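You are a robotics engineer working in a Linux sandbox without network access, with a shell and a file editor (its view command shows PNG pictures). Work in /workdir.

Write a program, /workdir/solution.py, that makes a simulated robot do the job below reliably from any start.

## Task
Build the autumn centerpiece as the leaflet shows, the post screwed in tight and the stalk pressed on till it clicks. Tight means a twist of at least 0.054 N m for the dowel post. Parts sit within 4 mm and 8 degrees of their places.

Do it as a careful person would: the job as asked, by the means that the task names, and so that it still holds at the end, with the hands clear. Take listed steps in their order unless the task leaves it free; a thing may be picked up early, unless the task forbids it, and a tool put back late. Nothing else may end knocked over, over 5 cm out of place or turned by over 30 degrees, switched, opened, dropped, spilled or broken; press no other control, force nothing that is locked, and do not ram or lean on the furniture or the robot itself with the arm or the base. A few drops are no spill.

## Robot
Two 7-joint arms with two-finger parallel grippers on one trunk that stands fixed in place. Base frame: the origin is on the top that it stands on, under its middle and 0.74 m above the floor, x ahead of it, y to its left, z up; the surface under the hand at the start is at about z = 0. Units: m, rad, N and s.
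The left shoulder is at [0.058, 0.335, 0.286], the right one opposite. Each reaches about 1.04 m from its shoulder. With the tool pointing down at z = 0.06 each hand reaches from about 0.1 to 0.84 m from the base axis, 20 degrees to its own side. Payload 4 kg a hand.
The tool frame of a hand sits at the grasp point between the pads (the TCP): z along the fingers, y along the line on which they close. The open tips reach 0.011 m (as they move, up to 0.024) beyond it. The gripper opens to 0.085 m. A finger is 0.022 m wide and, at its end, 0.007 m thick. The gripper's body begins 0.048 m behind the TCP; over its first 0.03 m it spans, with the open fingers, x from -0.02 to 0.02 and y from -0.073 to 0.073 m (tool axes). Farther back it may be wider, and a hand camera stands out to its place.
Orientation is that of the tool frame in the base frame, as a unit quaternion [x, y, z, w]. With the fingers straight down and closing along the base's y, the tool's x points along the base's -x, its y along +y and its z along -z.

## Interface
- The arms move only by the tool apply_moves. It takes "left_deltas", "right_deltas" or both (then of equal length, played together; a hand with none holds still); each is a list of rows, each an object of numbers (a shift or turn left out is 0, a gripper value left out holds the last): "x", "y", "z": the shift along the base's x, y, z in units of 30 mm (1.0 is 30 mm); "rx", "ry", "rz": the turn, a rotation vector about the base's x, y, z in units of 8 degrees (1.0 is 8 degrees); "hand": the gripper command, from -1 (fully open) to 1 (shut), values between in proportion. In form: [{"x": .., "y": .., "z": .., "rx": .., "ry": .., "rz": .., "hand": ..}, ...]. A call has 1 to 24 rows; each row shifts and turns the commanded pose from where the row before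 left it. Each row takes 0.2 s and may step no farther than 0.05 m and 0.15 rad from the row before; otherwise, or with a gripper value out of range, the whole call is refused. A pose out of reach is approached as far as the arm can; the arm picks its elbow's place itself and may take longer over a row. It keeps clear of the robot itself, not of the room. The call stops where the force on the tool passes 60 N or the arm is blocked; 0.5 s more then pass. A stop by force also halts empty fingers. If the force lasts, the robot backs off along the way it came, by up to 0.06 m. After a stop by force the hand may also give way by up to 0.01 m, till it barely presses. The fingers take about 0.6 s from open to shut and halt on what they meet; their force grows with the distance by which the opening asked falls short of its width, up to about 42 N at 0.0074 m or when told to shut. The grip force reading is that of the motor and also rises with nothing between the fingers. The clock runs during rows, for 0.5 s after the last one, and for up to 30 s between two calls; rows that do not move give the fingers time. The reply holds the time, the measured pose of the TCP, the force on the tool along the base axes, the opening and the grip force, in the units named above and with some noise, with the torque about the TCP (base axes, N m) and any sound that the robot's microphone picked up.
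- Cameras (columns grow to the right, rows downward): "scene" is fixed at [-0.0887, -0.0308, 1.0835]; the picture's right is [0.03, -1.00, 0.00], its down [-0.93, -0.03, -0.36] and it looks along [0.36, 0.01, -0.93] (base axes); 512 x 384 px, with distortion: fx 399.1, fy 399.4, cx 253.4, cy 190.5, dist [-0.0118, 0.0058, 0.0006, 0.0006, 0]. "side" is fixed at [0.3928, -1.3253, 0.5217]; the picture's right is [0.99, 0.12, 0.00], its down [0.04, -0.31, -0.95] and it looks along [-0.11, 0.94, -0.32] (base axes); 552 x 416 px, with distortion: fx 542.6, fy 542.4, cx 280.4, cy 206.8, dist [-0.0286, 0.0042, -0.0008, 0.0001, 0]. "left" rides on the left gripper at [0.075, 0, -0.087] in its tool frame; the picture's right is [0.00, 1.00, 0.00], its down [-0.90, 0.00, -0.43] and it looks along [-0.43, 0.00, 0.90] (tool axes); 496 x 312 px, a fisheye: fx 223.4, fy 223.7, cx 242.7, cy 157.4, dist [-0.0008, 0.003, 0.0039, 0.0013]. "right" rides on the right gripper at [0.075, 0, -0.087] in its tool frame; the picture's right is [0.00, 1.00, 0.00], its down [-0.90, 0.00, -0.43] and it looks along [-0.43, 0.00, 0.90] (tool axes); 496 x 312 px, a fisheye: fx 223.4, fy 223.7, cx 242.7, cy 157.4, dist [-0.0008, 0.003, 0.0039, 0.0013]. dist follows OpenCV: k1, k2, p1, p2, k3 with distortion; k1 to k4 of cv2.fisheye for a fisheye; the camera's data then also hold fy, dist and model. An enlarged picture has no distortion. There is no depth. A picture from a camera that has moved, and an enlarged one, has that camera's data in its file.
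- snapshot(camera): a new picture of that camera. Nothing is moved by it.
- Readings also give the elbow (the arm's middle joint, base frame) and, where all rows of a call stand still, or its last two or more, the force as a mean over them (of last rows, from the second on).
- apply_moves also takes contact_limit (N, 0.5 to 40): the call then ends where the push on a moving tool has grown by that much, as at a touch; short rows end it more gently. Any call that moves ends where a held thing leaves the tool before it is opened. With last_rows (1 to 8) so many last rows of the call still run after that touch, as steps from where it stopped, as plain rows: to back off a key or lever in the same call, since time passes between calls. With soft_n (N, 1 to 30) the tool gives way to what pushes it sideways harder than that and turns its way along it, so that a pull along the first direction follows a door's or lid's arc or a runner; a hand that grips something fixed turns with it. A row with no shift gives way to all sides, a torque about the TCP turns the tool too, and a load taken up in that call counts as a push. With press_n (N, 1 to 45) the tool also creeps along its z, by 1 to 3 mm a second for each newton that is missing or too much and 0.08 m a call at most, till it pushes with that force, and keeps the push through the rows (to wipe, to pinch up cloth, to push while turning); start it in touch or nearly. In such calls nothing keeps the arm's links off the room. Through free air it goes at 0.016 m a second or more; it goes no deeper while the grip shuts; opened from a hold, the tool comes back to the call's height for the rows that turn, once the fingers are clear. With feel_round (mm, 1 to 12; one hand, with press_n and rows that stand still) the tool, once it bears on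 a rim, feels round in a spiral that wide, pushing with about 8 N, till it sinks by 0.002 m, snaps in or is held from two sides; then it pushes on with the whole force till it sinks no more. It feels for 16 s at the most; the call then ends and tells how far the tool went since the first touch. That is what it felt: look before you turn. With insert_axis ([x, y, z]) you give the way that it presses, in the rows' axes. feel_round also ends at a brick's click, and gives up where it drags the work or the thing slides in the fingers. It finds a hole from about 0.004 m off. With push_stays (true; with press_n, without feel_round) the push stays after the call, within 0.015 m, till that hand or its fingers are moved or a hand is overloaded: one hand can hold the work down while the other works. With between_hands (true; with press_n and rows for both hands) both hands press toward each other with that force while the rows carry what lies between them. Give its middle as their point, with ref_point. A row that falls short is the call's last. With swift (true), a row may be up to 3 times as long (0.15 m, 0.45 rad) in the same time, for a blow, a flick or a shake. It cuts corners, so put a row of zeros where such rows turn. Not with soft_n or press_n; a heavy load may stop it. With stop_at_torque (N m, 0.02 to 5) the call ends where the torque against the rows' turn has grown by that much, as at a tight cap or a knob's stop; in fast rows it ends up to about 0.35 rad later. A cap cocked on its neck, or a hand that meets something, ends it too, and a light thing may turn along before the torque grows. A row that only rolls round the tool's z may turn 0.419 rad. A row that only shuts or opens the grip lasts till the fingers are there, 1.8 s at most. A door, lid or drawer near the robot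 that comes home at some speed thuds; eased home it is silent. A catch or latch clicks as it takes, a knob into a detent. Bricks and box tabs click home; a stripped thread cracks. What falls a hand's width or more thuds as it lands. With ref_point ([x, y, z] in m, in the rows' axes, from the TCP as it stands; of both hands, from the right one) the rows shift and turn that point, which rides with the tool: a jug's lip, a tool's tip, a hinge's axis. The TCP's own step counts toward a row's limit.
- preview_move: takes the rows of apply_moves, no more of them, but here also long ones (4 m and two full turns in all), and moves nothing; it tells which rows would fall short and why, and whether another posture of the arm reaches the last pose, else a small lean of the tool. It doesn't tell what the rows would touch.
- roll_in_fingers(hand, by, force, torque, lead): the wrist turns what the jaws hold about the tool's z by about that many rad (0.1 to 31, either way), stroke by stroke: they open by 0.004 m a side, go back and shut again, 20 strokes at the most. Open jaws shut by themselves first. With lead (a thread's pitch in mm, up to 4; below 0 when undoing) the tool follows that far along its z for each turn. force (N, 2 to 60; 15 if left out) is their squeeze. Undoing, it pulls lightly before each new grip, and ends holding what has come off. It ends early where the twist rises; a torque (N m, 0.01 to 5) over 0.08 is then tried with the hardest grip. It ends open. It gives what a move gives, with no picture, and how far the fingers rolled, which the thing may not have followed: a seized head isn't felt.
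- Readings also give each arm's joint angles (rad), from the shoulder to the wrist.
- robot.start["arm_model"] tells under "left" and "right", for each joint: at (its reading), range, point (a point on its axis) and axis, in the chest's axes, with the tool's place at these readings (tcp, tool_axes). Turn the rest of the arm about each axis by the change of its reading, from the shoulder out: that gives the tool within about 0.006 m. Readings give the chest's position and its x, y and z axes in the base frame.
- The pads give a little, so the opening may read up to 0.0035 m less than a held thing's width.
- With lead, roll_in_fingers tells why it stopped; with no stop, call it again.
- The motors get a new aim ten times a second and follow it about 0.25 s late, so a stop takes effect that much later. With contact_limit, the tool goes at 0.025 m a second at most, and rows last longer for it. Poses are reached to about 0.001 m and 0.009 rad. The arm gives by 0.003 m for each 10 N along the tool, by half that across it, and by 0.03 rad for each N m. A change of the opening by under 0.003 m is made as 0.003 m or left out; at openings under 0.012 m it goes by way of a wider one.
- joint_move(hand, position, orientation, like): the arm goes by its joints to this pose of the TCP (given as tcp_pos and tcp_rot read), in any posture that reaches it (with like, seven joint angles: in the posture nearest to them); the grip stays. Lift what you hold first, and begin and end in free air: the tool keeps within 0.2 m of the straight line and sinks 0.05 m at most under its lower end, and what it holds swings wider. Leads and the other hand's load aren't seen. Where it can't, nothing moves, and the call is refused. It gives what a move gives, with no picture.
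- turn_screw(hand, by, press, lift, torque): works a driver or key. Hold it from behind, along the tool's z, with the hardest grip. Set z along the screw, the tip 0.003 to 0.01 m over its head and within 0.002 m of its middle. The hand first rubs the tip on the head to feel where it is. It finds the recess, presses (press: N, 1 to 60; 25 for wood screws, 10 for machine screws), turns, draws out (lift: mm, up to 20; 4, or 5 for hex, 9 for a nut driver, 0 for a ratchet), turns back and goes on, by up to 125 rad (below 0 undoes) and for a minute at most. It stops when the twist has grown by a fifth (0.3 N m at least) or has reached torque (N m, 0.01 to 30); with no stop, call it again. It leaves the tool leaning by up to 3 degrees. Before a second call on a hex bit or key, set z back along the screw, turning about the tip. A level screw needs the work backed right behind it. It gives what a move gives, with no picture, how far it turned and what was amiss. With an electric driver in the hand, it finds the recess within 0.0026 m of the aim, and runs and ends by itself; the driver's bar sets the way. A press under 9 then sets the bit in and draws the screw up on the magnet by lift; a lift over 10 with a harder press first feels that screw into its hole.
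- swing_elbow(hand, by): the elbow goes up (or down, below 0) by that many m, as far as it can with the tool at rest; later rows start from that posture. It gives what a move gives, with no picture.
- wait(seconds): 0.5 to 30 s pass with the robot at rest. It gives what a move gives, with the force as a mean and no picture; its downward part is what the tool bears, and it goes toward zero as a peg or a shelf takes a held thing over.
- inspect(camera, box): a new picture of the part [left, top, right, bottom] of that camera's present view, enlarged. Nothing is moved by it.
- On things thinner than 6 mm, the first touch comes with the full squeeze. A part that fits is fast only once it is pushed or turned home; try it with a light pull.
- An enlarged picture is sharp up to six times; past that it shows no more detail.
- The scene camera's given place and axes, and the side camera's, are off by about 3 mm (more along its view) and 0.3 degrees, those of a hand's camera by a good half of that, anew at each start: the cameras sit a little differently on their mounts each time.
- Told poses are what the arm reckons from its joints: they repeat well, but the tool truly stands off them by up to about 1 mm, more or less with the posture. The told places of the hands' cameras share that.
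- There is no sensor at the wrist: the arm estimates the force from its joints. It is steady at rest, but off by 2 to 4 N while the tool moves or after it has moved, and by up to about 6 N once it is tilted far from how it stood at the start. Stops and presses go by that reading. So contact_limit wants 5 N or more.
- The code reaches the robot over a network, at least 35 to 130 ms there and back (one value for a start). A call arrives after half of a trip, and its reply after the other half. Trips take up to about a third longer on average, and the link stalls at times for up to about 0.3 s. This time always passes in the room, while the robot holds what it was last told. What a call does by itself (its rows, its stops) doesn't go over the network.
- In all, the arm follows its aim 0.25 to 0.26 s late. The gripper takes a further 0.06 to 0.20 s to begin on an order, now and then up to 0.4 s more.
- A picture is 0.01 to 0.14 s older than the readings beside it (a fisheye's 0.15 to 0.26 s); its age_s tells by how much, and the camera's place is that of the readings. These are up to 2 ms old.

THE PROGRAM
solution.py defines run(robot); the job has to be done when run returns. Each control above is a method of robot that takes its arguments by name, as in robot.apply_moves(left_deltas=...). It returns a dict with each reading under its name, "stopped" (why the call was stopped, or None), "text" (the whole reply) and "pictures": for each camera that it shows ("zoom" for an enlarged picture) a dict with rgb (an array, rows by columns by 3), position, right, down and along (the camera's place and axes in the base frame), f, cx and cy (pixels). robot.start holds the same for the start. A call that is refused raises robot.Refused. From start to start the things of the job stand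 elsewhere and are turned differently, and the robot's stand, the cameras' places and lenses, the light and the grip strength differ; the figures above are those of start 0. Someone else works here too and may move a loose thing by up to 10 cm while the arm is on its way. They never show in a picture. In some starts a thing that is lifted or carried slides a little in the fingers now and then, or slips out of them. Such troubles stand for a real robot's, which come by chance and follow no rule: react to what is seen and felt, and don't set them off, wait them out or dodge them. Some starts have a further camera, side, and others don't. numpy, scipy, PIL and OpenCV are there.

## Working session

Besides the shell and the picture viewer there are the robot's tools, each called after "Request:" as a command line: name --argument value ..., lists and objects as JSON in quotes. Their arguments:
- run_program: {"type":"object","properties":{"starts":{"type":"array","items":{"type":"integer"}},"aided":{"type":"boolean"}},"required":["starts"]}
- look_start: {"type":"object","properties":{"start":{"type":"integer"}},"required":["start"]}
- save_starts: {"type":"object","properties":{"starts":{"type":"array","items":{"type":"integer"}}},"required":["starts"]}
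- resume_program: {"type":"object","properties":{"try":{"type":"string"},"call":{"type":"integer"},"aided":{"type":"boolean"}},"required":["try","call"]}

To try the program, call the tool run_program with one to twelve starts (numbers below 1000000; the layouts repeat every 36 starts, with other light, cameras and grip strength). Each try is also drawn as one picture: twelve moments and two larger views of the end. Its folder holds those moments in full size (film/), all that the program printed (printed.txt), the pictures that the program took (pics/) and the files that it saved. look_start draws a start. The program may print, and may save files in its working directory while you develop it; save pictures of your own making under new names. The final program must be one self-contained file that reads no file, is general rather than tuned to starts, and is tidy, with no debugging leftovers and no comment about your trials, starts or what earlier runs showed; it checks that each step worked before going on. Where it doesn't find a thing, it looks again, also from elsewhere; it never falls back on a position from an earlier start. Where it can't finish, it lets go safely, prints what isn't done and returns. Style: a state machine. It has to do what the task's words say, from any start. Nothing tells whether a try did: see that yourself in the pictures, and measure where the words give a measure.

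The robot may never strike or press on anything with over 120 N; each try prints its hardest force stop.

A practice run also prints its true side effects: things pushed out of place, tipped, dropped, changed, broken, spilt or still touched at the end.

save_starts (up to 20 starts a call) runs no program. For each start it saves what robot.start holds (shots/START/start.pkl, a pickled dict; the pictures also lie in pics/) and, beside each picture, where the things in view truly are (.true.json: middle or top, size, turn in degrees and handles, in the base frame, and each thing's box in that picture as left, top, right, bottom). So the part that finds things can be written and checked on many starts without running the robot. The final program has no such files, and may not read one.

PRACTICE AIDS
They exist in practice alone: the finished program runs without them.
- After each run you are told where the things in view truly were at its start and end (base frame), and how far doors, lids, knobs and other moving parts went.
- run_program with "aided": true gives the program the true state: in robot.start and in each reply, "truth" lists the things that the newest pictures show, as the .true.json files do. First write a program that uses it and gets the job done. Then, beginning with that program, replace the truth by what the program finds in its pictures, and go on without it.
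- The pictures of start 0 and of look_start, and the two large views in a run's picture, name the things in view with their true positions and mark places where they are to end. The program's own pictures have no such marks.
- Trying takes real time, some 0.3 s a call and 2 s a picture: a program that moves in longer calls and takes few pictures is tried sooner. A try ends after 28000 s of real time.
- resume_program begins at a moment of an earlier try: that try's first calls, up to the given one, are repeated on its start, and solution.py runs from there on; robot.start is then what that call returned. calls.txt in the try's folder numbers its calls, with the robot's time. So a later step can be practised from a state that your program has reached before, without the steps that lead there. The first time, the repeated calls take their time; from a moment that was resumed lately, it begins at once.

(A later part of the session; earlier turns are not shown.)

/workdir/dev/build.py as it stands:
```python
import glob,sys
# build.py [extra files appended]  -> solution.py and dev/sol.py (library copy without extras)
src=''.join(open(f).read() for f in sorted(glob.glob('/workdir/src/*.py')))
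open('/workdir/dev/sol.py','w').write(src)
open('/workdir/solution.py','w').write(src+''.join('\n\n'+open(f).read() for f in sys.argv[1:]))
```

Request:
run_program --starts '[120,126,127,128,129,130,131,144,145,146,147,148]' --aided true

```text
start 120: the program ran to its end; ended at 1711 s after 949 calls; force stops 0; side effects: none; picture: runs/034_start120/film.png
truly, at the start (base frame, m): centerpiece plank middle [0.25, -0.111, 0.016], turned 160.0 degrees; large wooden leaf middle [0.295, 0.141, 0.021], turned -90.0 degrees; orange wooden pumpkin middle [0.075, 0.073, 0.021], turned 175.0 degrees; small wooden leaf middle [0.297, -0.371, 0.021], turned -90.0 degrees; lilac wooden pumpkin middle [0.165, -0.326, 0.027], turned 57.0 degrees; cream wooden pumpkin middle [0.371, 0.079, 0.023], turned -14.0 degrees; candle holder middle [0.201, 0.145, 0.025], turned 145.0 degrees; dinner candle middle [0.395, 0.252, 0.063], turned -90.0 degrees; pegged pine cone middle [0.34, 0.278, 0.044], turned -143.0 degrees; candle holder middle [0.277, -0.513, 0.025], turned -176.0 degrees; dinner candle middle [0.395, -0.48, 0.063], turned -90.0 degrees; pegged pine cone middle [0.603, -0.408, 0.021], turned 85.0 degrees; red silk dahlia middle [0.096, 0.158, 0.031], turned 55.0 degrees; yellow silk dahlia middle [0.069, -0.427, 0.031], turned 72.0 degrees; pink silk dahlia middle [0.162, -0.506, 0.04], turned -21.0 degrees; dowel post middle [0.395, 0.18, 0.078], turned -90.0 degrees
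truly, at the end (base frame, m): centerpiece plank middle [0.25, -0.111, 0.016], turned 160.0 degrees; large wooden leaf middle [0.246, -0.126, 0.033], turned 159.0 degrees; orange wooden pumpkin middle [0.245, -0.126, 0.057], turned -175.0 degrees; small wooden leaf middle [0.245, -0.125, 0.08], turned -23.0 degrees; lilac wooden pumpkin middle [0.245, -0.125, 0.1], turned 86.0 degrees; cream wooden pumpkin middle [0.245, -0.126, 0.132], turned -86.0 degrees; candle holder middle [0.13, -0.068, 0.037], turned 125.0 degrees; dinner candle middle [0.13, -0.068, 0.089], turned -140.0 degrees; pegged pine cone middle [0.172, -0.116, 0.048], turned -44.0 degrees; candle holder middle [0.371, -0.155, 0.037], turned -121.0 degrees; dinner candle middle [0.371, -0.155, 0.089], turned -27.0 degrees; pegged pine cone middle [0.307, -0.166, 0.048], turned 83.0 degrees; red silk dahlia middle [0.32, -0.095, 0.046], turned 99.0 degrees; yellow silk dahlia middle [0.266, -0.067, 0.046], turned -135.0 degrees; pink silk dahlia middle [0.208, -0.054, 0.046], turned -176.0 degrees; dowel post middle [0.245, -0.125, 0.09], turned -149.0 degrees

start 126: the program ran to its end; ended at 3944 s after 2274 calls; force stops 0; side effects: cp lilac on the floor; picture: runs/034_start126/film.png
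truly, at the start (base frame, m): centerpiece plank middle [0.308, -0.213, 0.016], turned 145.0 degrees; large wooden leaf middle [0.345, 0.091, 0.021], turned -90.0 degrees; orange wooden pumpkin middle [0.258, 0.06, 0.03], turned -90.0 degrees; small wooden leaf middle [0.347, -0.421, 0.021], turned -90.0 degrees; lilac wooden pumpkin middle [0.102, -0.44, 0.018], turned -89.0 degrees; cream wooden pumpkin middle [0.455, 0.075, 0.023], turned 53.0 degrees; candle holder middle [0.252, 0.13, 0.025], turned -90.0 degrees; dinner candle middle [0.445, 0.202, 0.063], turned -90.0 degrees; pegged pine cone middle [0.307, 0.211, 0.044], turned -98.0 degrees; candle holder middle [0.308, -0.544, 0.025], turned 60.0 degrees; dinner candle middle [0.445, -0.53, 0.063], turned -90.0 degrees; pegged pine cone middle [0.442, -0.581, 0.044], turned -69.0 degrees; red silk dahlia middle [0.116, 0.032, 0.031], turned 25.0 degrees; yellow silk dahlia middle [0.035, -0.489, 0.031], turned 31.0 degrees; pink silk dahlia middle [0.131, -0.63, 0.031], turned 31.0 degrees; dowel post middle [0.445, 0.13, 0.078], turned -90.0 degrees
truly, at the end (base frame, m): centerpiece plank middle [0.307, -0.213, 0.016], turned 145.0 degrees; large wooden leaf middle [0.298, -0.224, 0.033], turned -35.0 degrees; orange wooden pumpkin middle [0.299, -0.225, 0.057], turned -163.0 degrees; small wooden leaf middle [0.298, -0.225, 0.08], turned -35.0 degrees; lilac wooden pumpkin middle [-0.543, -0.819, -0.717], turned 35.0 degrees; cream wooden pumpkin middle [0.299, -0.225, 0.097], turned -65.0 degrees; candle holder middle [0.413, -0.285, 0.037], turned 56.0 degrees; dinner candle middle [0.203, -0.138, 0.075], turned -31.0 degrees; pegged pine cone middle [0.23, -0.198, 0.048], turned 91.0 degrees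; candle holder middle [0.307, -0.544, 0.025], turned 60.0 degrees; dinner candle middle [0.412, -0.285, 0.089], turned -58.0 degrees; pegged pine cone middle [0.349, -0.28, 0.048], turned -30.0 degrees; red silk dahlia middle [0.38, -0.214, 0.046], turned 110.0 degrees; yellow silk dahlia middle [0.334, -0.174, 0.046], turned -77.0 degrees; pink silk dahlia middle [0.281, -0.146, 0.046], turned 162.0 degrees; dowel post middle [0.299, -0.225, 0.09], turned -134.0 degrees
SKIP lilac pumpkin at post
SKIP cream pumpkin at post
SKIP holder at holder right

start 127: the program ran to its end; ended at 1457 s after 832 calls; force stops 0; side effects: none; picture: runs/034_start127/film.png
truly, at the start (base frame, m): centerpiece plank middle [0.292, -0.073, 0.016], turned 152.0 degrees; large wooden leaf middle [0.345, 0.191, 0.021], turned -90.0 degrees; orange wooden pumpkin middle [0.053, 0.176, 0.021], turned 71.0 degrees; small wooden leaf middle [0.347, -0.321, 0.021], turned -90.0 degrees; lilac wooden pumpkin middle [0.213, -0.314, 0.027], turned 96.0 degrees; cream wooden pumpkin middle [0.444, 0.146, 0.023], turned -168.0 degrees; candle holder middle [0.219, 0.125, 0.025], turned -85.0 degrees; dinner candle middle [0.445, 0.302, 0.063], turned -90.0 degrees; pegged pine cone middle [0.296, 0.334, 0.044], turned -179.0 degrees; candle holder middle [0.522, -0.317, 0.017], turned 91.0 degrees; dinner candle middle [0.445, -0.43, 0.063], turned -90.0 degrees; pegged pine cone middle [0.418, -0.265, 0.035], turned 160.0 degrees; red silk dahlia middle [0.252, 0.21, 0.04], turned 100.0 degrees; yellow silk dahlia middle [0.157, -0.504, 0.031], turned 57.0 degrees; pink silk dahlia middle [0.219, -0.424, 0.04], turned 109.0 degrees; dowel post middle [0.445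, 0.23, 0.078], turned -90.0 degrees
truly, at the end (base frame, m): centerpiece plank middle [0.291, -0.073, 0.016], turned 152.0 degrees; large wooden leaf middle [0.283, -0.086, 0.033], turned -29.0 degrees; orange wooden pumpkin middle [0.284, -0.086, 0.057], turned -54.0 degrees; small wooden leaf middle [0.283, -0.086, 0.08], turned -28.0 degrees; lilac wooden pumpkin middle [0.283, -0.086, 0.1], turned 81.0 degrees; cream wooden pumpkin middle [0.284, -0.086, 0.132], turned 152.0 degrees; candle holder middle [0.178, -0.012, 0.037], turned -45.0 degrees; dinner candle middle [0.179, -0.012, 0.089], turned -156.0 degrees; pegged pine cone middle [0.212, -0.067, 0.048], turned 92.0 degrees; candle holder middle [0.403, -0.134, 0.037], turned -16.0 degrees; dinner candle middle [0.404, -0.135, 0.089], turned -36.0 degrees; pegged pine cone middle [0.339, -0.135, 0.048], turned 27.0 degrees; red silk dahlia middle [0.363, -0.067, 0.046], turned 101.0 degrees; yellow silk dahlia middle [0.313, -0.032, 0.046], turned 179.0 degrees; pink silk dahlia middle [0.257, -0.009, 0.046], turned -84.0 degrees; dowel post middle [0.284, -0.086, 0.09], turned 164.0 degrees

start 128: the program ran to its end; ended at 1270 s after 730 calls; force stops 0; side effects: none; picture: runs/034_start128/film.png
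truly, at the start (base frame, m): centerpiece plank middle [0.272, -0.187, 0.016], turned -88.0 degrees; large wooden leaf middle [0.345, 0.091, 0.021], turned -90.0 degrees; orange wooden pumpkin middle [0.13, 0.017, 0.021], turned 155.0 degrees; small wooden leaf middle [0.347, -0.421, 0.021], turned -90.0 degrees; lilac wooden pumpkin middle [0.077, -0.428, 0.018], turned -101.0 degrees; cream wooden pumpkin middle [0.409, 0.072, 0.023], turned -2.0 degrees; candle holder middle [0.252, 0.13, 0.025], turned -90.0 degrees; dinner candle middle [0.445, 0.202, 0.063], turned -90.0 degrees; pegged pine cone middle [0.265, 0.032, 0.044], turned -109.0 degrees; candle holder middle [0.352, -0.534, 0.025], turned 117.0 degrees; dinner candle middle [0.445, -0.53, 0.063], turned -90.0 degrees; pegged pine cone middle [0.499, -0.513, 0.035], turned 173.0 degrees; red silk dahlia middle [0.155, 0.107, 0.031], turned -97.0 degrees; yellow silk dahlia middle [0.082, -0.542, 0.031], turned 37.0 degrees; pink silk dahlia middle [0.229, -0.569, 0.04], turned 44.0 degrees; dowel post middle [0.445, 0.13, 0.078], turned -90.0 degrees
truly, at the end (base frame, m): centerpiece plank middle [0.272, -0.187, 0.016], turned -88.0 degrees; large wooden leaf middle [0.287, -0.186, 0.033], turned -89.0 degrees; orange wooden pumpkin middle [0.287, -0.186, 0.057], turned 163.0 degrees; small wooden leaf middle [0.288, -0.188, 0.08], turned 91.0 degrees; lilac wooden pumpkin middle [0.287, -0.187, 0.1], turned 128.0 degrees; cream wooden pumpkin middle [0.286, -0.187, 0.132], turned -20.0 degrees; candle holder middle [0.269, -0.06, 0.037], turned -49.0 degrees; dinner candle middle [0.269, -0.06, 0.089], turned -139.0 degrees; pegged pine cone middle [0.302, -0.114, 0.048], turned -85.0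 degrees; candle holder middle [0.276, -0.315, 0.037], turned -167.0 degrees; dinner candle middle [0.276, -0.315, 0.089], turned 2.0 degrees; pegged pine cone middle [0.306, -0.258, 0.048], turned 114.0 degrees; red silk dahlia middle [0.23, -0.128, 0.046], turned 40.0 degrees; yellow silk dahlia middle [0.225, -0.188, 0.046], turned -97.0 degrees; pink silk dahlia middle [0.235, -0.249, 0.046], turned 113.0 degrees; dowel post middle [0.287, -0.187, 0.09], turned -139.0 degrees

start 129: the program ran to its end; ended at 1281 s after 756 calls; force stops 0; side effects: none; picture: runs/034_start129/film.png
truly, at the start (base frame, m): centerpiece plank middle [0.292, -0.157, 0.016], turned 16.0 degrees; large wooden leaf middle [0.345, 0.091, 0.021], turned -90.0 degrees; orange wooden pumpkin middle [0.254, 0.103, 0.03], turned -120.0 degrees; small wooden leaf middle [0.347, -0.421, 0.021], turned -90.0 degrees; lilac wooden pumpkin middle [0.212, -0.4, 0.027], turned -60.0 degrees; cream wooden pumpkin middle [0.402, 0.076, 0.023], turned -95.0 degrees; candle holder middle [0.106, 0.011, 0.016], turned -130.0 degrees; dinner candle middle [0.445, 0.202, 0.063], turned -90.0 degrees; pegged pine cone middle [0.393, 0.213, 0.044], turned 64.0 degrees; candle holder middle [0.283, -0.422, 0.025], turned -64.0 degrees; dinner candle middle [0.445, -0.53, 0.063], turned -90.0 degrees; pegged pine cone middle [0.486, -0.454, 0.044], turned 50.0 degrees; red silk dahlia middle [0.255, 0.202, 0.04], turned -90.0 degrees; yellow silk dahlia middle [0.252, -0.48, 0.04], turned -90.0 degrees; pink silk dahlia middle [0.081, -0.51, 0.031], turned -132.0 degrees; dowel post middle [0.445, 0.13, 0.078], turned -90.0 degrees
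truly, at the end (base frame, m): centerpiece plank middle [0.292, -0.156, 0.016], turned 16.0 degrees; large wooden leaf middle [0.289, -0.142, 0.033], turned -164.0 degrees; orange wooden pumpkin middle [0.288, -0.141, 0.057], turned -149.0 degrees; small wooden leaf middle [0.287, -0.142, 0.08], turned 17.0 degrees; lilac wooden pumpkin middle [0.288, -0.141, 0.1], turned -13.0 degrees; cream wooden pumpkin middle [0.288, -0.142, 0.132], turned -97.0 degrees; candle holder middle [0.416, -0.12, 0.037], turned -98.0 degrees; dinner candle middle [0.416, -0.12, 0.089], turned -119.0 degrees; pegged pine cone middle [0.352, -0.106, 0.048], turned -9.0 degrees; candle holder middle [0.17, -0.191, 0.037], turned -25.0 degrees; dinner candle middle [0.17, -0.191, 0.089], turned 24.0 degrees; pegged pine cone middle [0.214, -0.145, 0.048], turned -151.0 degrees; red silk dahlia middle [0.246, -0.211, 0.046], turned 121.0 degrees; yellow silk dahlia middle [0.305, -0.201, 0.046], turned 163.0 degrees; pink silk dahlia middle [0.361, -0.178, 0.046], turned -48.0 degrees; dowel post middle [0.288, -0.142, 0.09], turned 74.0 degrees

start 130: the program ran to its end; ended at 1687 s after 953 calls; force stops 0; side effects: none; picture: runs/034_start130/film.png
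truly, at the start (base frame, m): centerpiece plank middle [0.319, -0.168, 0.016], turned -122.0 degrees; large wooden leaf middle [0.345, 0.091, 0.021], turned -90.0 degrees; orange wooden pumpkin middle [0.258, 0.06, 0.03], turned -90.0 degrees; small wooden leaf middle [0.347, -0.421, 0.021], turned -90.0 degrees; lilac wooden pumpkin middle [0.112, -0.46, 0.018], turned -17.0 degrees; cream wooden pumpkin middle [0.544, 0.133, 0.014], turned -96.0 degrees; candle holder middle [0.101, 0.063, 0.016], turned 166.0 degrees; dinner candle middle [0.445, 0.202, 0.063], turned -90.0 degrees; pegged pine cone middle [0.55, 0.064, 0.035], turned 123.0 degrees; candle holder middle [0.378, -0.585, 0.025], turned -36.0 degrees; dinner candle middle [0.445, -0.53, 0.063], turned -90.0 degrees; pegged pine cone middle [0.428, -0.476, 0.044], turned -74.0 degrees; red silk dahlia middle [0.255, 0.202, 0.04], turned -90.0 degrees; yellow silk dahlia middle [0.15, -0.578, 0.031], turned -149.0 degrees; pink silk dahlia middle [0.252, -0.555, 0.04], turned -90.0 degrees; dowel post middle [0.445, 0.13, 0.078], turned -90.0 degrees
truly, at the end (base frame, m): centerpiece plank middle [0.323, -0.167, 0.016], turned -120.0 degrees; large wooden leaf middle [0.337, -0.173, 0.033], turned -120.0 degrees; orange wooden pumpkin middle [0.337, -0.174, 0.057], turned -77.0 degrees; small wooden leaf middle [0.337, -0.174, 0.08], turned -125.0 degrees; lilac wooden pumpkin middle [0.337, -0.174, 0.1], turned 129.0 degrees; cream wooden pumpkin middle [0.336, -0.174, 0.132], turned -147.0 degrees; candle holder middle [0.387, -0.055, 0.037], turned -139.0 degrees; dinner candle middle [0.387, -0.056, 0.089], turned -141.0 degrees; pegged pine cone middle [0.315, -0.245, 0.048], turned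 -132.0 degrees; candle holder middle [0.26, -0.277, 0.037], turned 69.0 degrees; dinner candle middle [0.26, -0.277, 0.089], turned 8.0 degrees; pegged pine cone middle [0.387, -0.12, 0.048], turned -111.0 degrees; red silk dahlia middle [0.318, -0.094, 0.046], turned 25.0 degrees; yellow silk dahlia middle [0.282, -0.143, 0.046], turned 62.0 degrees; pink silk dahlia middle [0.258, -0.198, 0.046], turned 121.0 degrees; dowel post middle [0.336, -0.174, 0.09], turned 137.0 degrees

start 131: the program ran to its end; ended at 1539 s after 879 calls; force stops 0; side effects: none; picture: runs/034_start131/film.png
truly, at the start (base frame, m): centerpiece plank middle [0.198, -0.086, 0.016], turned -86.0 degrees; large wooden leaf middle [0.295, 0.191, 0.021], turned -90.0 degrees; orange wooden pumpkin middle [0.184, 0.141, 0.03], turned 32.0 degrees; small wooden leaf middle [0.297, -0.321, 0.021], turned -90.0 degrees; lilac wooden pumpkin middle [0.2, -0.308, 0.027], turned -90.0 degrees; cream wooden pumpkin middle [0.409, 0.175, 0.023], turned 7.0 degrees; candle holder middle [0.202, 0.23, 0.025], turned -90.0 degrees; dinner candle middle [0.395, 0.302, 0.063], turned -90.0 degrees; pegged pine cone middle [0.333, 0.298, 0.044], turned 131.0 degrees; candle holder middle [0.413, -0.476, 0.025], turned -7.0 degrees; dinner candle middle [0.395, -0.43, 0.063], turned -90.0 degrees; pegged pine cone middle [0.448, -0.343, 0.035], turned -155.0 degrees; red silk dahlia middle [0.205, 0.302, 0.04], turned -90.0 degrees; yellow silk dahlia middle [0.162, -0.378, 0.04], turned 41.0 degrees; pink silk dahlia middle [0.15, -0.47, 0.031], turned 156.0 degrees; dowel post middle [0.395, 0.23, 0.078], turned -90.0 degrees
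truly, at the end (base frame, m): centerpiece plank middle [0.199, -0.087, 0.016], turned -86.0 degrees; large wooden leaf middle [0.213, -0.084, 0.033], turned -85.0 degrees; orange wooden pumpkin middle [0.213, -0.086, 0.057], turned -57.0 degrees; small wooden leaf middle [0.213, -0.085, 0.08], turned -86.0 degrees; lilac wooden pumpkin middle [0.214, -0.085, 0.1], turned -5.0 degrees; cream wooden pumpkin middle [0.214, -0.085, 0.132], turned -5.0 degrees; candle holder middle [0.191, 0.041, 0.037], turned -86.0 degrees; dinner candle middle [0.192, 0.04, 0.089], turned -162.0 degrees; pegged pine cone middle [0.226, -0.013, 0.048], turned -171.0 degrees; candle holder middle [0.207, -0.214, 0.037], turned 124.0 degrees; dinner candle middle [0.208, -0.214, 0.089], turned -11.0 degrees; pegged pine cone middle [0.235, -0.157, 0.048], turned -151.0 degrees; red silk dahlia middle [0.155, -0.029, 0.046], turned -12.0 degrees; yellow silk dahlia middle [0.152, -0.089, 0.046], turned -120.0 degrees; pink silk dahlia middle [0.163, -0.149, 0.046], turned -157.0 degrees; dowel post middle [0.214, -0.086, 0.09], turned -128.0 degrees

start 144: the program ran to its end; ended at 1415 s after 760 calls; force stops 0; side effects: none; picture: runs/034_start144/film.png
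truly, at the start (base frame, m): centerpiece plank middle [0.257, -0.006, 0.016], turned 28.0 degrees; large wooden leaf middle [0.345, 0.241, 0.021], turned -90.0 degrees; orange wooden pumpkin middle [0.107, 0.228, 0.021], turned 102.0 degrees; small wooden leaf middle [0.347, -0.271, 0.021], turned -90.0 degrees; lilac wooden pumpkin middle [0.107, -0.205, 0.018], turned -77.0 degrees; cream wooden pumpkin middle [0.505, 0.321, 0.017], turned -126.0 degrees; candle holder middle [0.252, 0.28, 0.025], turned -90.0 degrees; dinner candle middle [0.445, 0.352, 0.063], turned -90.0 degrees; pegged pine cone middle [0.39, 0.341, 0.044], turned 11.0 degrees; candle holder middle [0.33, -0.48, 0.017], turned -176.0 degrees; dinner candle middle [0.445, -0.38, 0.063], turned -90.0 degrees; pegged pine cone middle [0.472, -0.302, 0.044], turned 93.0 degrees; red silk dahlia middle [0.255, 0.352, 0.04], turned -90.0 degrees; yellow silk dahlia middle [0.237, -0.344, 0.04], turned 77.0 degrees; pink silk dahlia middle [0.098, -0.474, 0.031], turned 90.0 degrees; dowel post middle [0.445, 0.28, 0.078], turned -90.0 degrees
truly, at the end (base frame, m): centerpiece plank middle [0.256, -0.006, 0.016], turned 28.0 degrees; large wooden leaf middle [0.25, 0.008, 0.033], turned -153.0 degrees; orange wooden pumpkin middle [0.249, 0.007, 0.057], turned -179.0 degrees; small wooden leaf middle [0.249, 0.007, 0.08], turned 27.0 degrees; lilac wooden pumpkin middle [0.25, 0.008, 0.1], turned -124.0 degrees; cream wooden pumpkin middle [0.249, 0.007, 0.132], turned 170.0 degrees; candle holder middle [0.143, -0.066, 0.037], turned -130.0 degrees; dinner candle middle [0.369, 0.053, 0.089], turned -107.0 degrees; pegged pine cone middle [0.305, 0.056, 0.048], turned 47.0 degrees;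 candle holder middle [0.369, 0.053, 0.037], turned -154.0 degrees; dinner candle middle [0.143, -0.065, 0.089], turned -3.0 degrees; pegged pine cone middle [0.177, -0.011, 0.048], turned 173.0 degrees; red silk dahlia middle [0.221, -0.07, 0.046], turned 155.0 degrees; yellow silk dahlia middle [0.278, -0.048, 0.046], turned 21.0 degrees; pink silk dahlia middle [0.328, -0.014, 0.046], turned 178.0 degrees; dowel post middle [0.249, 0.007, 0.09], turned -137.0 degrees

start 145: the program ran to its end; ended at 1294 s after 775 calls; force stops 0; side effects: none; picture: runs/034_start145/film.png
truly, at the start (base frame, m): centerpiece plank middle [0.35, -0.132, 0.016], turned 67.0 degrees; large wooden leaf middle [0.345, 0.141, 0.021], turned -90.0 degrees; orange wooden pumpkin middle [0.079, 0.075, 0.021], turned 15.0 degrees; small wooden leaf middle [0.347, -0.371, 0.021], turned -90.0 degrees; lilac wooden pumpkin middle [0.249, -0.384, 0.027], turned -126.0 degrees; cream wooden pumpkin middle [0.421, 0.076, 0.023], turned 103.0 degrees; candle holder middle [0.165, 0.065, 0.016], turned -168.0 degrees; dinner candle middle [0.445, 0.252, 0.063], turned -90.0 degrees; pegged pine cone middle [0.347, 0.252, 0.044], turned -90.0 degrees; candle holder middle [0.362, -0.529, 0.025], turned 125.0 degrees; dinner candle middle [0.445, -0.48, 0.063], turned -90.0 degrees; pegged pine cone middle [0.425, -0.347, 0.044], turned 110.0 degrees; red silk dahlia middle [0.255, 0.252, 0.04], turned -90.0 degrees; yellow silk dahlia middle [0.106, -0.47, 0.031], turned 157.0 degrees; pink silk dahlia middle [0.249, -0.524, 0.04], turned -66.0 degrees; dowel post middle [0.445, 0.18, 0.078], turned -90.0 degrees
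truly, at the end (base frame, m): centerpiece plank middle [0.35, -0.132, 0.016], turned 67.0 degrees; large wooden leaf middle [0.337, -0.125, 0.033], turned -113.0 degrees; orange wooden pumpkin middle [0.336, -0.126, 0.057], turned 109.0 degrees; small wooden leaf middle [0.335, -0.126, 0.08], turned 67.0 degrees; lilac wooden pumpkin middle [0.336, -0.126, 0.1], turned 6.0 degrees; cream wooden pumpkin middle [0.336, -0.126, 0.132], turned 50.0 degrees; candle holder middle [0.4, -0.014, 0.037], turned -115.0 degrees; dinner candle middle [0.401, -0.015, 0.089], turned -140.0 degrees; pegged pine cone middle [0.348, -0.053, 0.048], turned 74.0 degrees; candle holder middle [0.3, -0.25, 0.037], turned 153.0 degrees; dinner candle middle [0.301, -0.25, 0.089], turned -53.0 degrees; pegged pine cone middle [0.292, -0.185, 0.048], turned -48.0 degrees; red silk dahlia middle [0.363, -0.203, 0.046], turned 164.0 degrees; yellow silk dahlia middle [0.393, -0.15, 0.046], turned -151.0 degrees; pink silk dahlia middle [0.41, -0.092, 0.046], turned 16.0 degrees; dowel post middle [0.336, -0.126, 0.09], turned -119.0 degrees

start 146: the program ran to its end; ended at 1356 s after 834 calls; force stops 0; side effects: none; picture: runs/034_start146/film.png
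truly, at the start (base frame, m): centerpiece plank middle [0.282, 0.016, 0.016], turned -98.0 degrees; large wooden leaf middle [0.345, 0.291, 0.021], turned -90.0 degrees; orange wooden pumpkin middle [0.243, 0.243, 0.03], turned 86.0 degrees; small wooden leaf middle [0.347, -0.221, 0.021], turned -90.0 degrees; lilac wooden pumpkin middle [0.093, -0.167, 0.018], turned -104.0 degrees; cream wooden pumpkin middle [0.392, 0.38, 0.023], turned -17.0 degrees; candle holder middle [0.252, 0.33, 0.025], turned -90.0 degrees; dinner candle middle [0.445, 0.402, 0.063], turned -90.0 degrees; pegged pine cone middle [0.318, 0.408, 0.044], turned -19.0 degrees; candle holder middle [0.518, -0.37, 0.017], turned 91.0 degrees; dinner candle middle [0.445, -0.33, 0.063], turned -90.0 degrees; pegged pine cone middle [0.412, -0.264, 0.044], turned -155.0 degrees; red silk dahlia middle [0.141, 0.207, 0.031], turned 148.0 degrees; yellow silk dahlia middle [0.146, -0.387, 0.031], turned 158.0 degrees; pink silk dahlia middle [0.178, -0.281, 0.031], turned -82.0 degrees; dowel post middle [0.445, 0.33, 0.078], turned -90.0 degrees
truly, at the end (base frame, m): centerpiece plank middle [0.282, 0.016, 0.016], turned -98.0 degrees; large wooden leaf middle [0.297, 0.015, 0.033], turned -98.0 degrees; orange wooden pumpkin middle [0.297, 0.013, 0.057], turned 158.0 degrees; small wooden leaf middle [0.297, 0.015, 0.08], turned -98.0 degrees; lilac wooden pumpkin middle [0.298, 0.014, 0.1], turned -72.0 degrees; cream wooden pumpkin middle [0.298, 0.013, 0.132], turned 14.0 degrees; candle holder middle [0.3, 0.142, 0.037], turned -143.0 degrees; dinner candle middle [0.3, 0.142, 0.089], turned -143.0 degrees; pegged pine cone middle [0.324, 0.083, 0.048], turned 72.0 degrees; candle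 holder middle [0.265, -0.111, 0.037], turned 107.0 degrees; dinner candle middle [0.265, -0.111, 0.089], turned -50.0 degrees; pegged pine cone middle [0.304, -0.06, 0.048], turned 77.0 degrees; red silk dahlia middle [0.251, 0.081, 0.046], turned -130.0 degrees; yellow silk dahlia middle [0.236, 0.022, 0.046], turned -15.0 degrees; pink silk dahlia middle [0.234, -0.039, 0.046], turned -165.0 degrees; dowel post middle [0.297, 0.014, 0.09], turned -35.0 degrees

start 147: the program ran to its end; ended at 1374 s after 782 calls; force stops 0; side effects: none; picture: runs/034_start147/film.png
truly, at the start (base frame, m): centerpiece plank middle [0.305, -0.094, 0.016], turned 4.0 degrees; large wooden leaf middle [0.345, 0.191, 0.021], turned -90.0 degrees; orange wooden pumpkin middle [0.258, 0.16, 0.03], turned -90.0 degrees; small wooden leaf middle [0.347, -0.321, 0.021], turned -90.0 degrees; lilac wooden pumpkin middle [0.227, -0.298, 0.027], turned 27.0 degrees; cream wooden pumpkin middle [0.377, 0.076, 0.014], turned -75.0 degrees; candle holder middle [0.086, 0.132, 0.016], turned -153.0 degrees; dinner candle middle [0.445, 0.302, 0.063], turned -90.0 degrees; pegged pine cone middle [0.381, 0.305, 0.044], turned -27.0 degrees; candle holder middle [0.396, -0.465, 0.025], turned -16.0 degrees; dinner candle middle [0.445, -0.43, 0.063], turned -90.0 degrees; pegged pine cone middle [0.435, -0.299, 0.044], turned -12.0 degrees; red silk dahlia middle [0.255, 0.302, 0.04], turned -90.0 degrees; yellow silk dahlia middle [0.113, -0.424, 0.031], turned -71.0 degrees; pink silk dahlia middle [0.241, -0.486, 0.04], turned 100.0 degrees; dowel post middle [0.445, 0.23, 0.078], turned -90.0 degrees
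truly, at the end (base frame, m): centerpiece plank middle [0.305, -0.094, 0.016], turned 4.0 degrees; large wooden leaf middle [0.304, -0.079, 0.033], turned -176.0 degrees; orange wooden pumpkin middle [0.304, -0.08, 0.057], turned -154.0 degrees; small wooden leaf middle [0.304, -0.079, 0.08], turned -174.0 degrees; lilac wooden pumpkin middle [0.304, -0.08, 0.1], turned 3.0 degrees; cream wooden pumpkin middle [0.304, -0.079, 0.132], turned -83.0 degrees; candle holder middle [0.432, -0.086, 0.037], turned -156.0 degrees; dinner candle middle [0.177, -0.103, 0.089], turned -168.0 degrees; pegged pine cone middle [0.231, -0.067, 0.048], turned -92.0 degrees; candle holder middle [0.177, -0.103, 0.037], turned 153.0 degrees; dinner candle middle [0.432, -0.086, 0.089], turned 84.0 degrees; pegged pine cone middle [0.374, -0.057, 0.048], turned -75.0 degrees; red silk dahlia middle [0.248, -0.137, 0.046], turned 124.0 degrees; yellow silk dahlia middle [0.308, -0.141, 0.046], turned -89.0 degrees; pink silk dahlia middle [0.367, -0.13, 0.046], turned 150.0 degrees; dowel post middle [0.303, -0.079, 0.09], turned -111.0 degrees

start 148: the program ran to its end; ended at 1677 s after 980 calls; force stops 0; side effects: none; picture: runs/034_start148/film.png
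truly, at the start (base frame, m): centerpiece plank middle [0.226, -0.03, 0.016], turned -94.0 degrees; large wooden leaf middle [0.295, 0.241, 0.021], turned -90.0 degrees; orange wooden pumpkin middle [0.126, 0.196, 0.021], turned -119.0 degrees; small wooden leaf middle [0.297, -0.271, 0.021], turned -90.0 degrees; lilac wooden pumpkin middle [0.053, -0.218, 0.018], turned -72.0 degrees; cream wooden pumpkin middle [0.434, 0.228, 0.023], turned 116.0 degrees; candle holder middle [0.031, 0.168, 0.016], turned -89.0 degrees; dinner candle middle [0.395, 0.352, 0.063], turned -90.0 degrees; pegged pine cone middle [0.282, 0.384, 0.044], turned -91.0 degrees; candle holder middle [0.241, -0.272, 0.025], turned 96.0 degrees; dinner candle middle [0.395, -0.38, 0.063], turned -90.0 degrees; pegged pine cone middle [0.404, -0.317, 0.044], turned 62.0 degrees; red silk dahlia middle [0.209, 0.329, 0.04], turned -42.0 degrees; yellow silk dahlia middle [0.062, -0.478, 0.031], turned -49.0 degrees; pink silk dahlia middle [0.199, -0.432, 0.04], turned 4.0 degrees; dowel post middle [0.395, 0.28, 0.078], turned -90.0 degrees
truly, at the end (base frame, m): centerpiece plank middle [0.227, -0.031, 0.016], turned -94.0 degrees; large wooden leaf middle [0.241, -0.033, 0.033], turned 86.0 degrees; orange wooden pumpkin middle [0.241, -0.031, 0.057], turned 159.0 degrees; small wooden leaf middle [0.242, -0.031, 0.08], turned -94.0 degrees; lilac wooden pumpkin middle [0.241, -0.032, 0.1], turned -76.0 degrees; cream wooden pumpkin middle [0.242, -0.031, 0.132], turned 65.0 degrees; candle holder middle [0.218, -0.158, 0.037], turned 9.0 degrees; dinner candle middle [0.236, 0.098, 0.089], turned -162.0 degrees; pegged pine cone middle [0.264, 0.039, 0.048], turned 33.0 degrees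; candle holder middle [0.236, 0.098, 0.037], turned 166.0 degrees; dinner candle middle [0.219, -0.159, 0.089], turned -12.0 degrees; pegged pine cone middle [0.253, -0.104, 0.048], turned -95.0 degrees; red silk dahlia middle [0.192, 0.033, 0.046], turned 13.0 degrees; yellow silk dahlia middle [0.18, -0.027, 0.046], turned 164.0 degrees; pink silk dahlia middle [0.182, -0.088, 0.046], turned -171.0 degrees; dowel post middle [0.241, -0.032, 0.09], turned -3.0 degrees
```

```bash
cd /workdir && python3 dev/build.py && python3 dev/sum.py 034 | cut -c1-260 | head -120
```

```text
# 120 1711 END 0 real 2131
    orange | ~dahlia
    cream | carry: STOP: the held thing left the tool; ~pumpkin
    cone right | carry: dropped on purpose; carry: STOP: the held thing left the tool; check: does not sit; locate: is not where it was; carry: cannot be brought to its place in thi; ~cone
    dahlia left | carry: dropped on purpose; ~dahlia x2; grasp: has moved; grasp: STOP: touch
# 126 3944 END 0 real 3357
    lilac | carry: dropped on purpose; ~pumpkin; ~dahlia; search: is nowhere to be seen x9; SKIP lilac pumpkin at post
    cream | check: does not sit; locate: is not where it was x9; SKIP cream pumpkin at post
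    holder left | locate: is not where it was
    holder right | locate: there is no place from which to look x10; SKIP holder at holder right
    dahlia middle | carry: cannot be brought to its place in thi; ~dahlia x2
    candle right | check: does not sit x6
# 127 1458 END 0 real 1880
    post | carry: dropped on purpose; ~post x2
    large leaf | carry: dropped on purpose; ~leaf
    orange | carry: dropped on purpose; ~pumpkin x2; drag: lay where it could not be gripped
# 128 1270 END 0 real 1678
    lilac | ~pumpkin; grasp: has moved; locate: is not where it was
# 129 1281 END 0 real 1770
    post | carry: dropped on purpose; ~post x2
    cone right | carry: dropped on purpose; ~cone
# 130 1687 END 0 real 2126
    post | carry: STOP: the held thing left the tool; ~post x2
    large leaf | carry: dropped on purpose; ~leaf
    cone left | carry: dropped on purpose; ~cone x8
    cone right | ~cone x9
    dahlia right | carry: dropped on purpose; ~dahlia x2; grasp: has moved; ~cone x10; ~holder; set_down: cannot be brought to its place in  x2
# 131 1539 END 0 real 1954
    large leaf | check: does not sit
    orange | carry: dropped on purpose; ~pumpkin
    cone right | carry: dropped on purpose; carry: cannot be brought to its place in thi; set_down: cannot be brought to its place in ; ~cone
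    dahlia right | carry: dropped on purpose; ~dahlia x2
# 144 1415 END 0 real 1890
    holder left | carry: dropped on purpose; ~holder x7
    holder right | carry: dropped on purpose; ~holder
# 145 1294 END 0 real 1757
    large leaf | carry: dropped on purpose; ~leaf x2; drag: lay where it could not be gripped
    orange | ~pumpkin; grasp: has moved; locate: is not where it was
    candle right | carry: dropped on purpose; ~candle x5
# 146 1356 END 0 real 1791
    post | ~post
# 147 1374 END 0 real 1822
    cone left | carry: dropped on purpose; ~cone x7
    candle left | carry: dropped on purpose; ~candle x7
# 148 1677 END 0 real 2067
    post | ~post
    small leaf | insert: has turned in the fingers
    cream | carry: dropped on purpose; ~pumpkin
    cone right | insert: has turned in the fingers
    holder left | carry: dropped on purpose; ~holder
    holder right | ~holder x12
```

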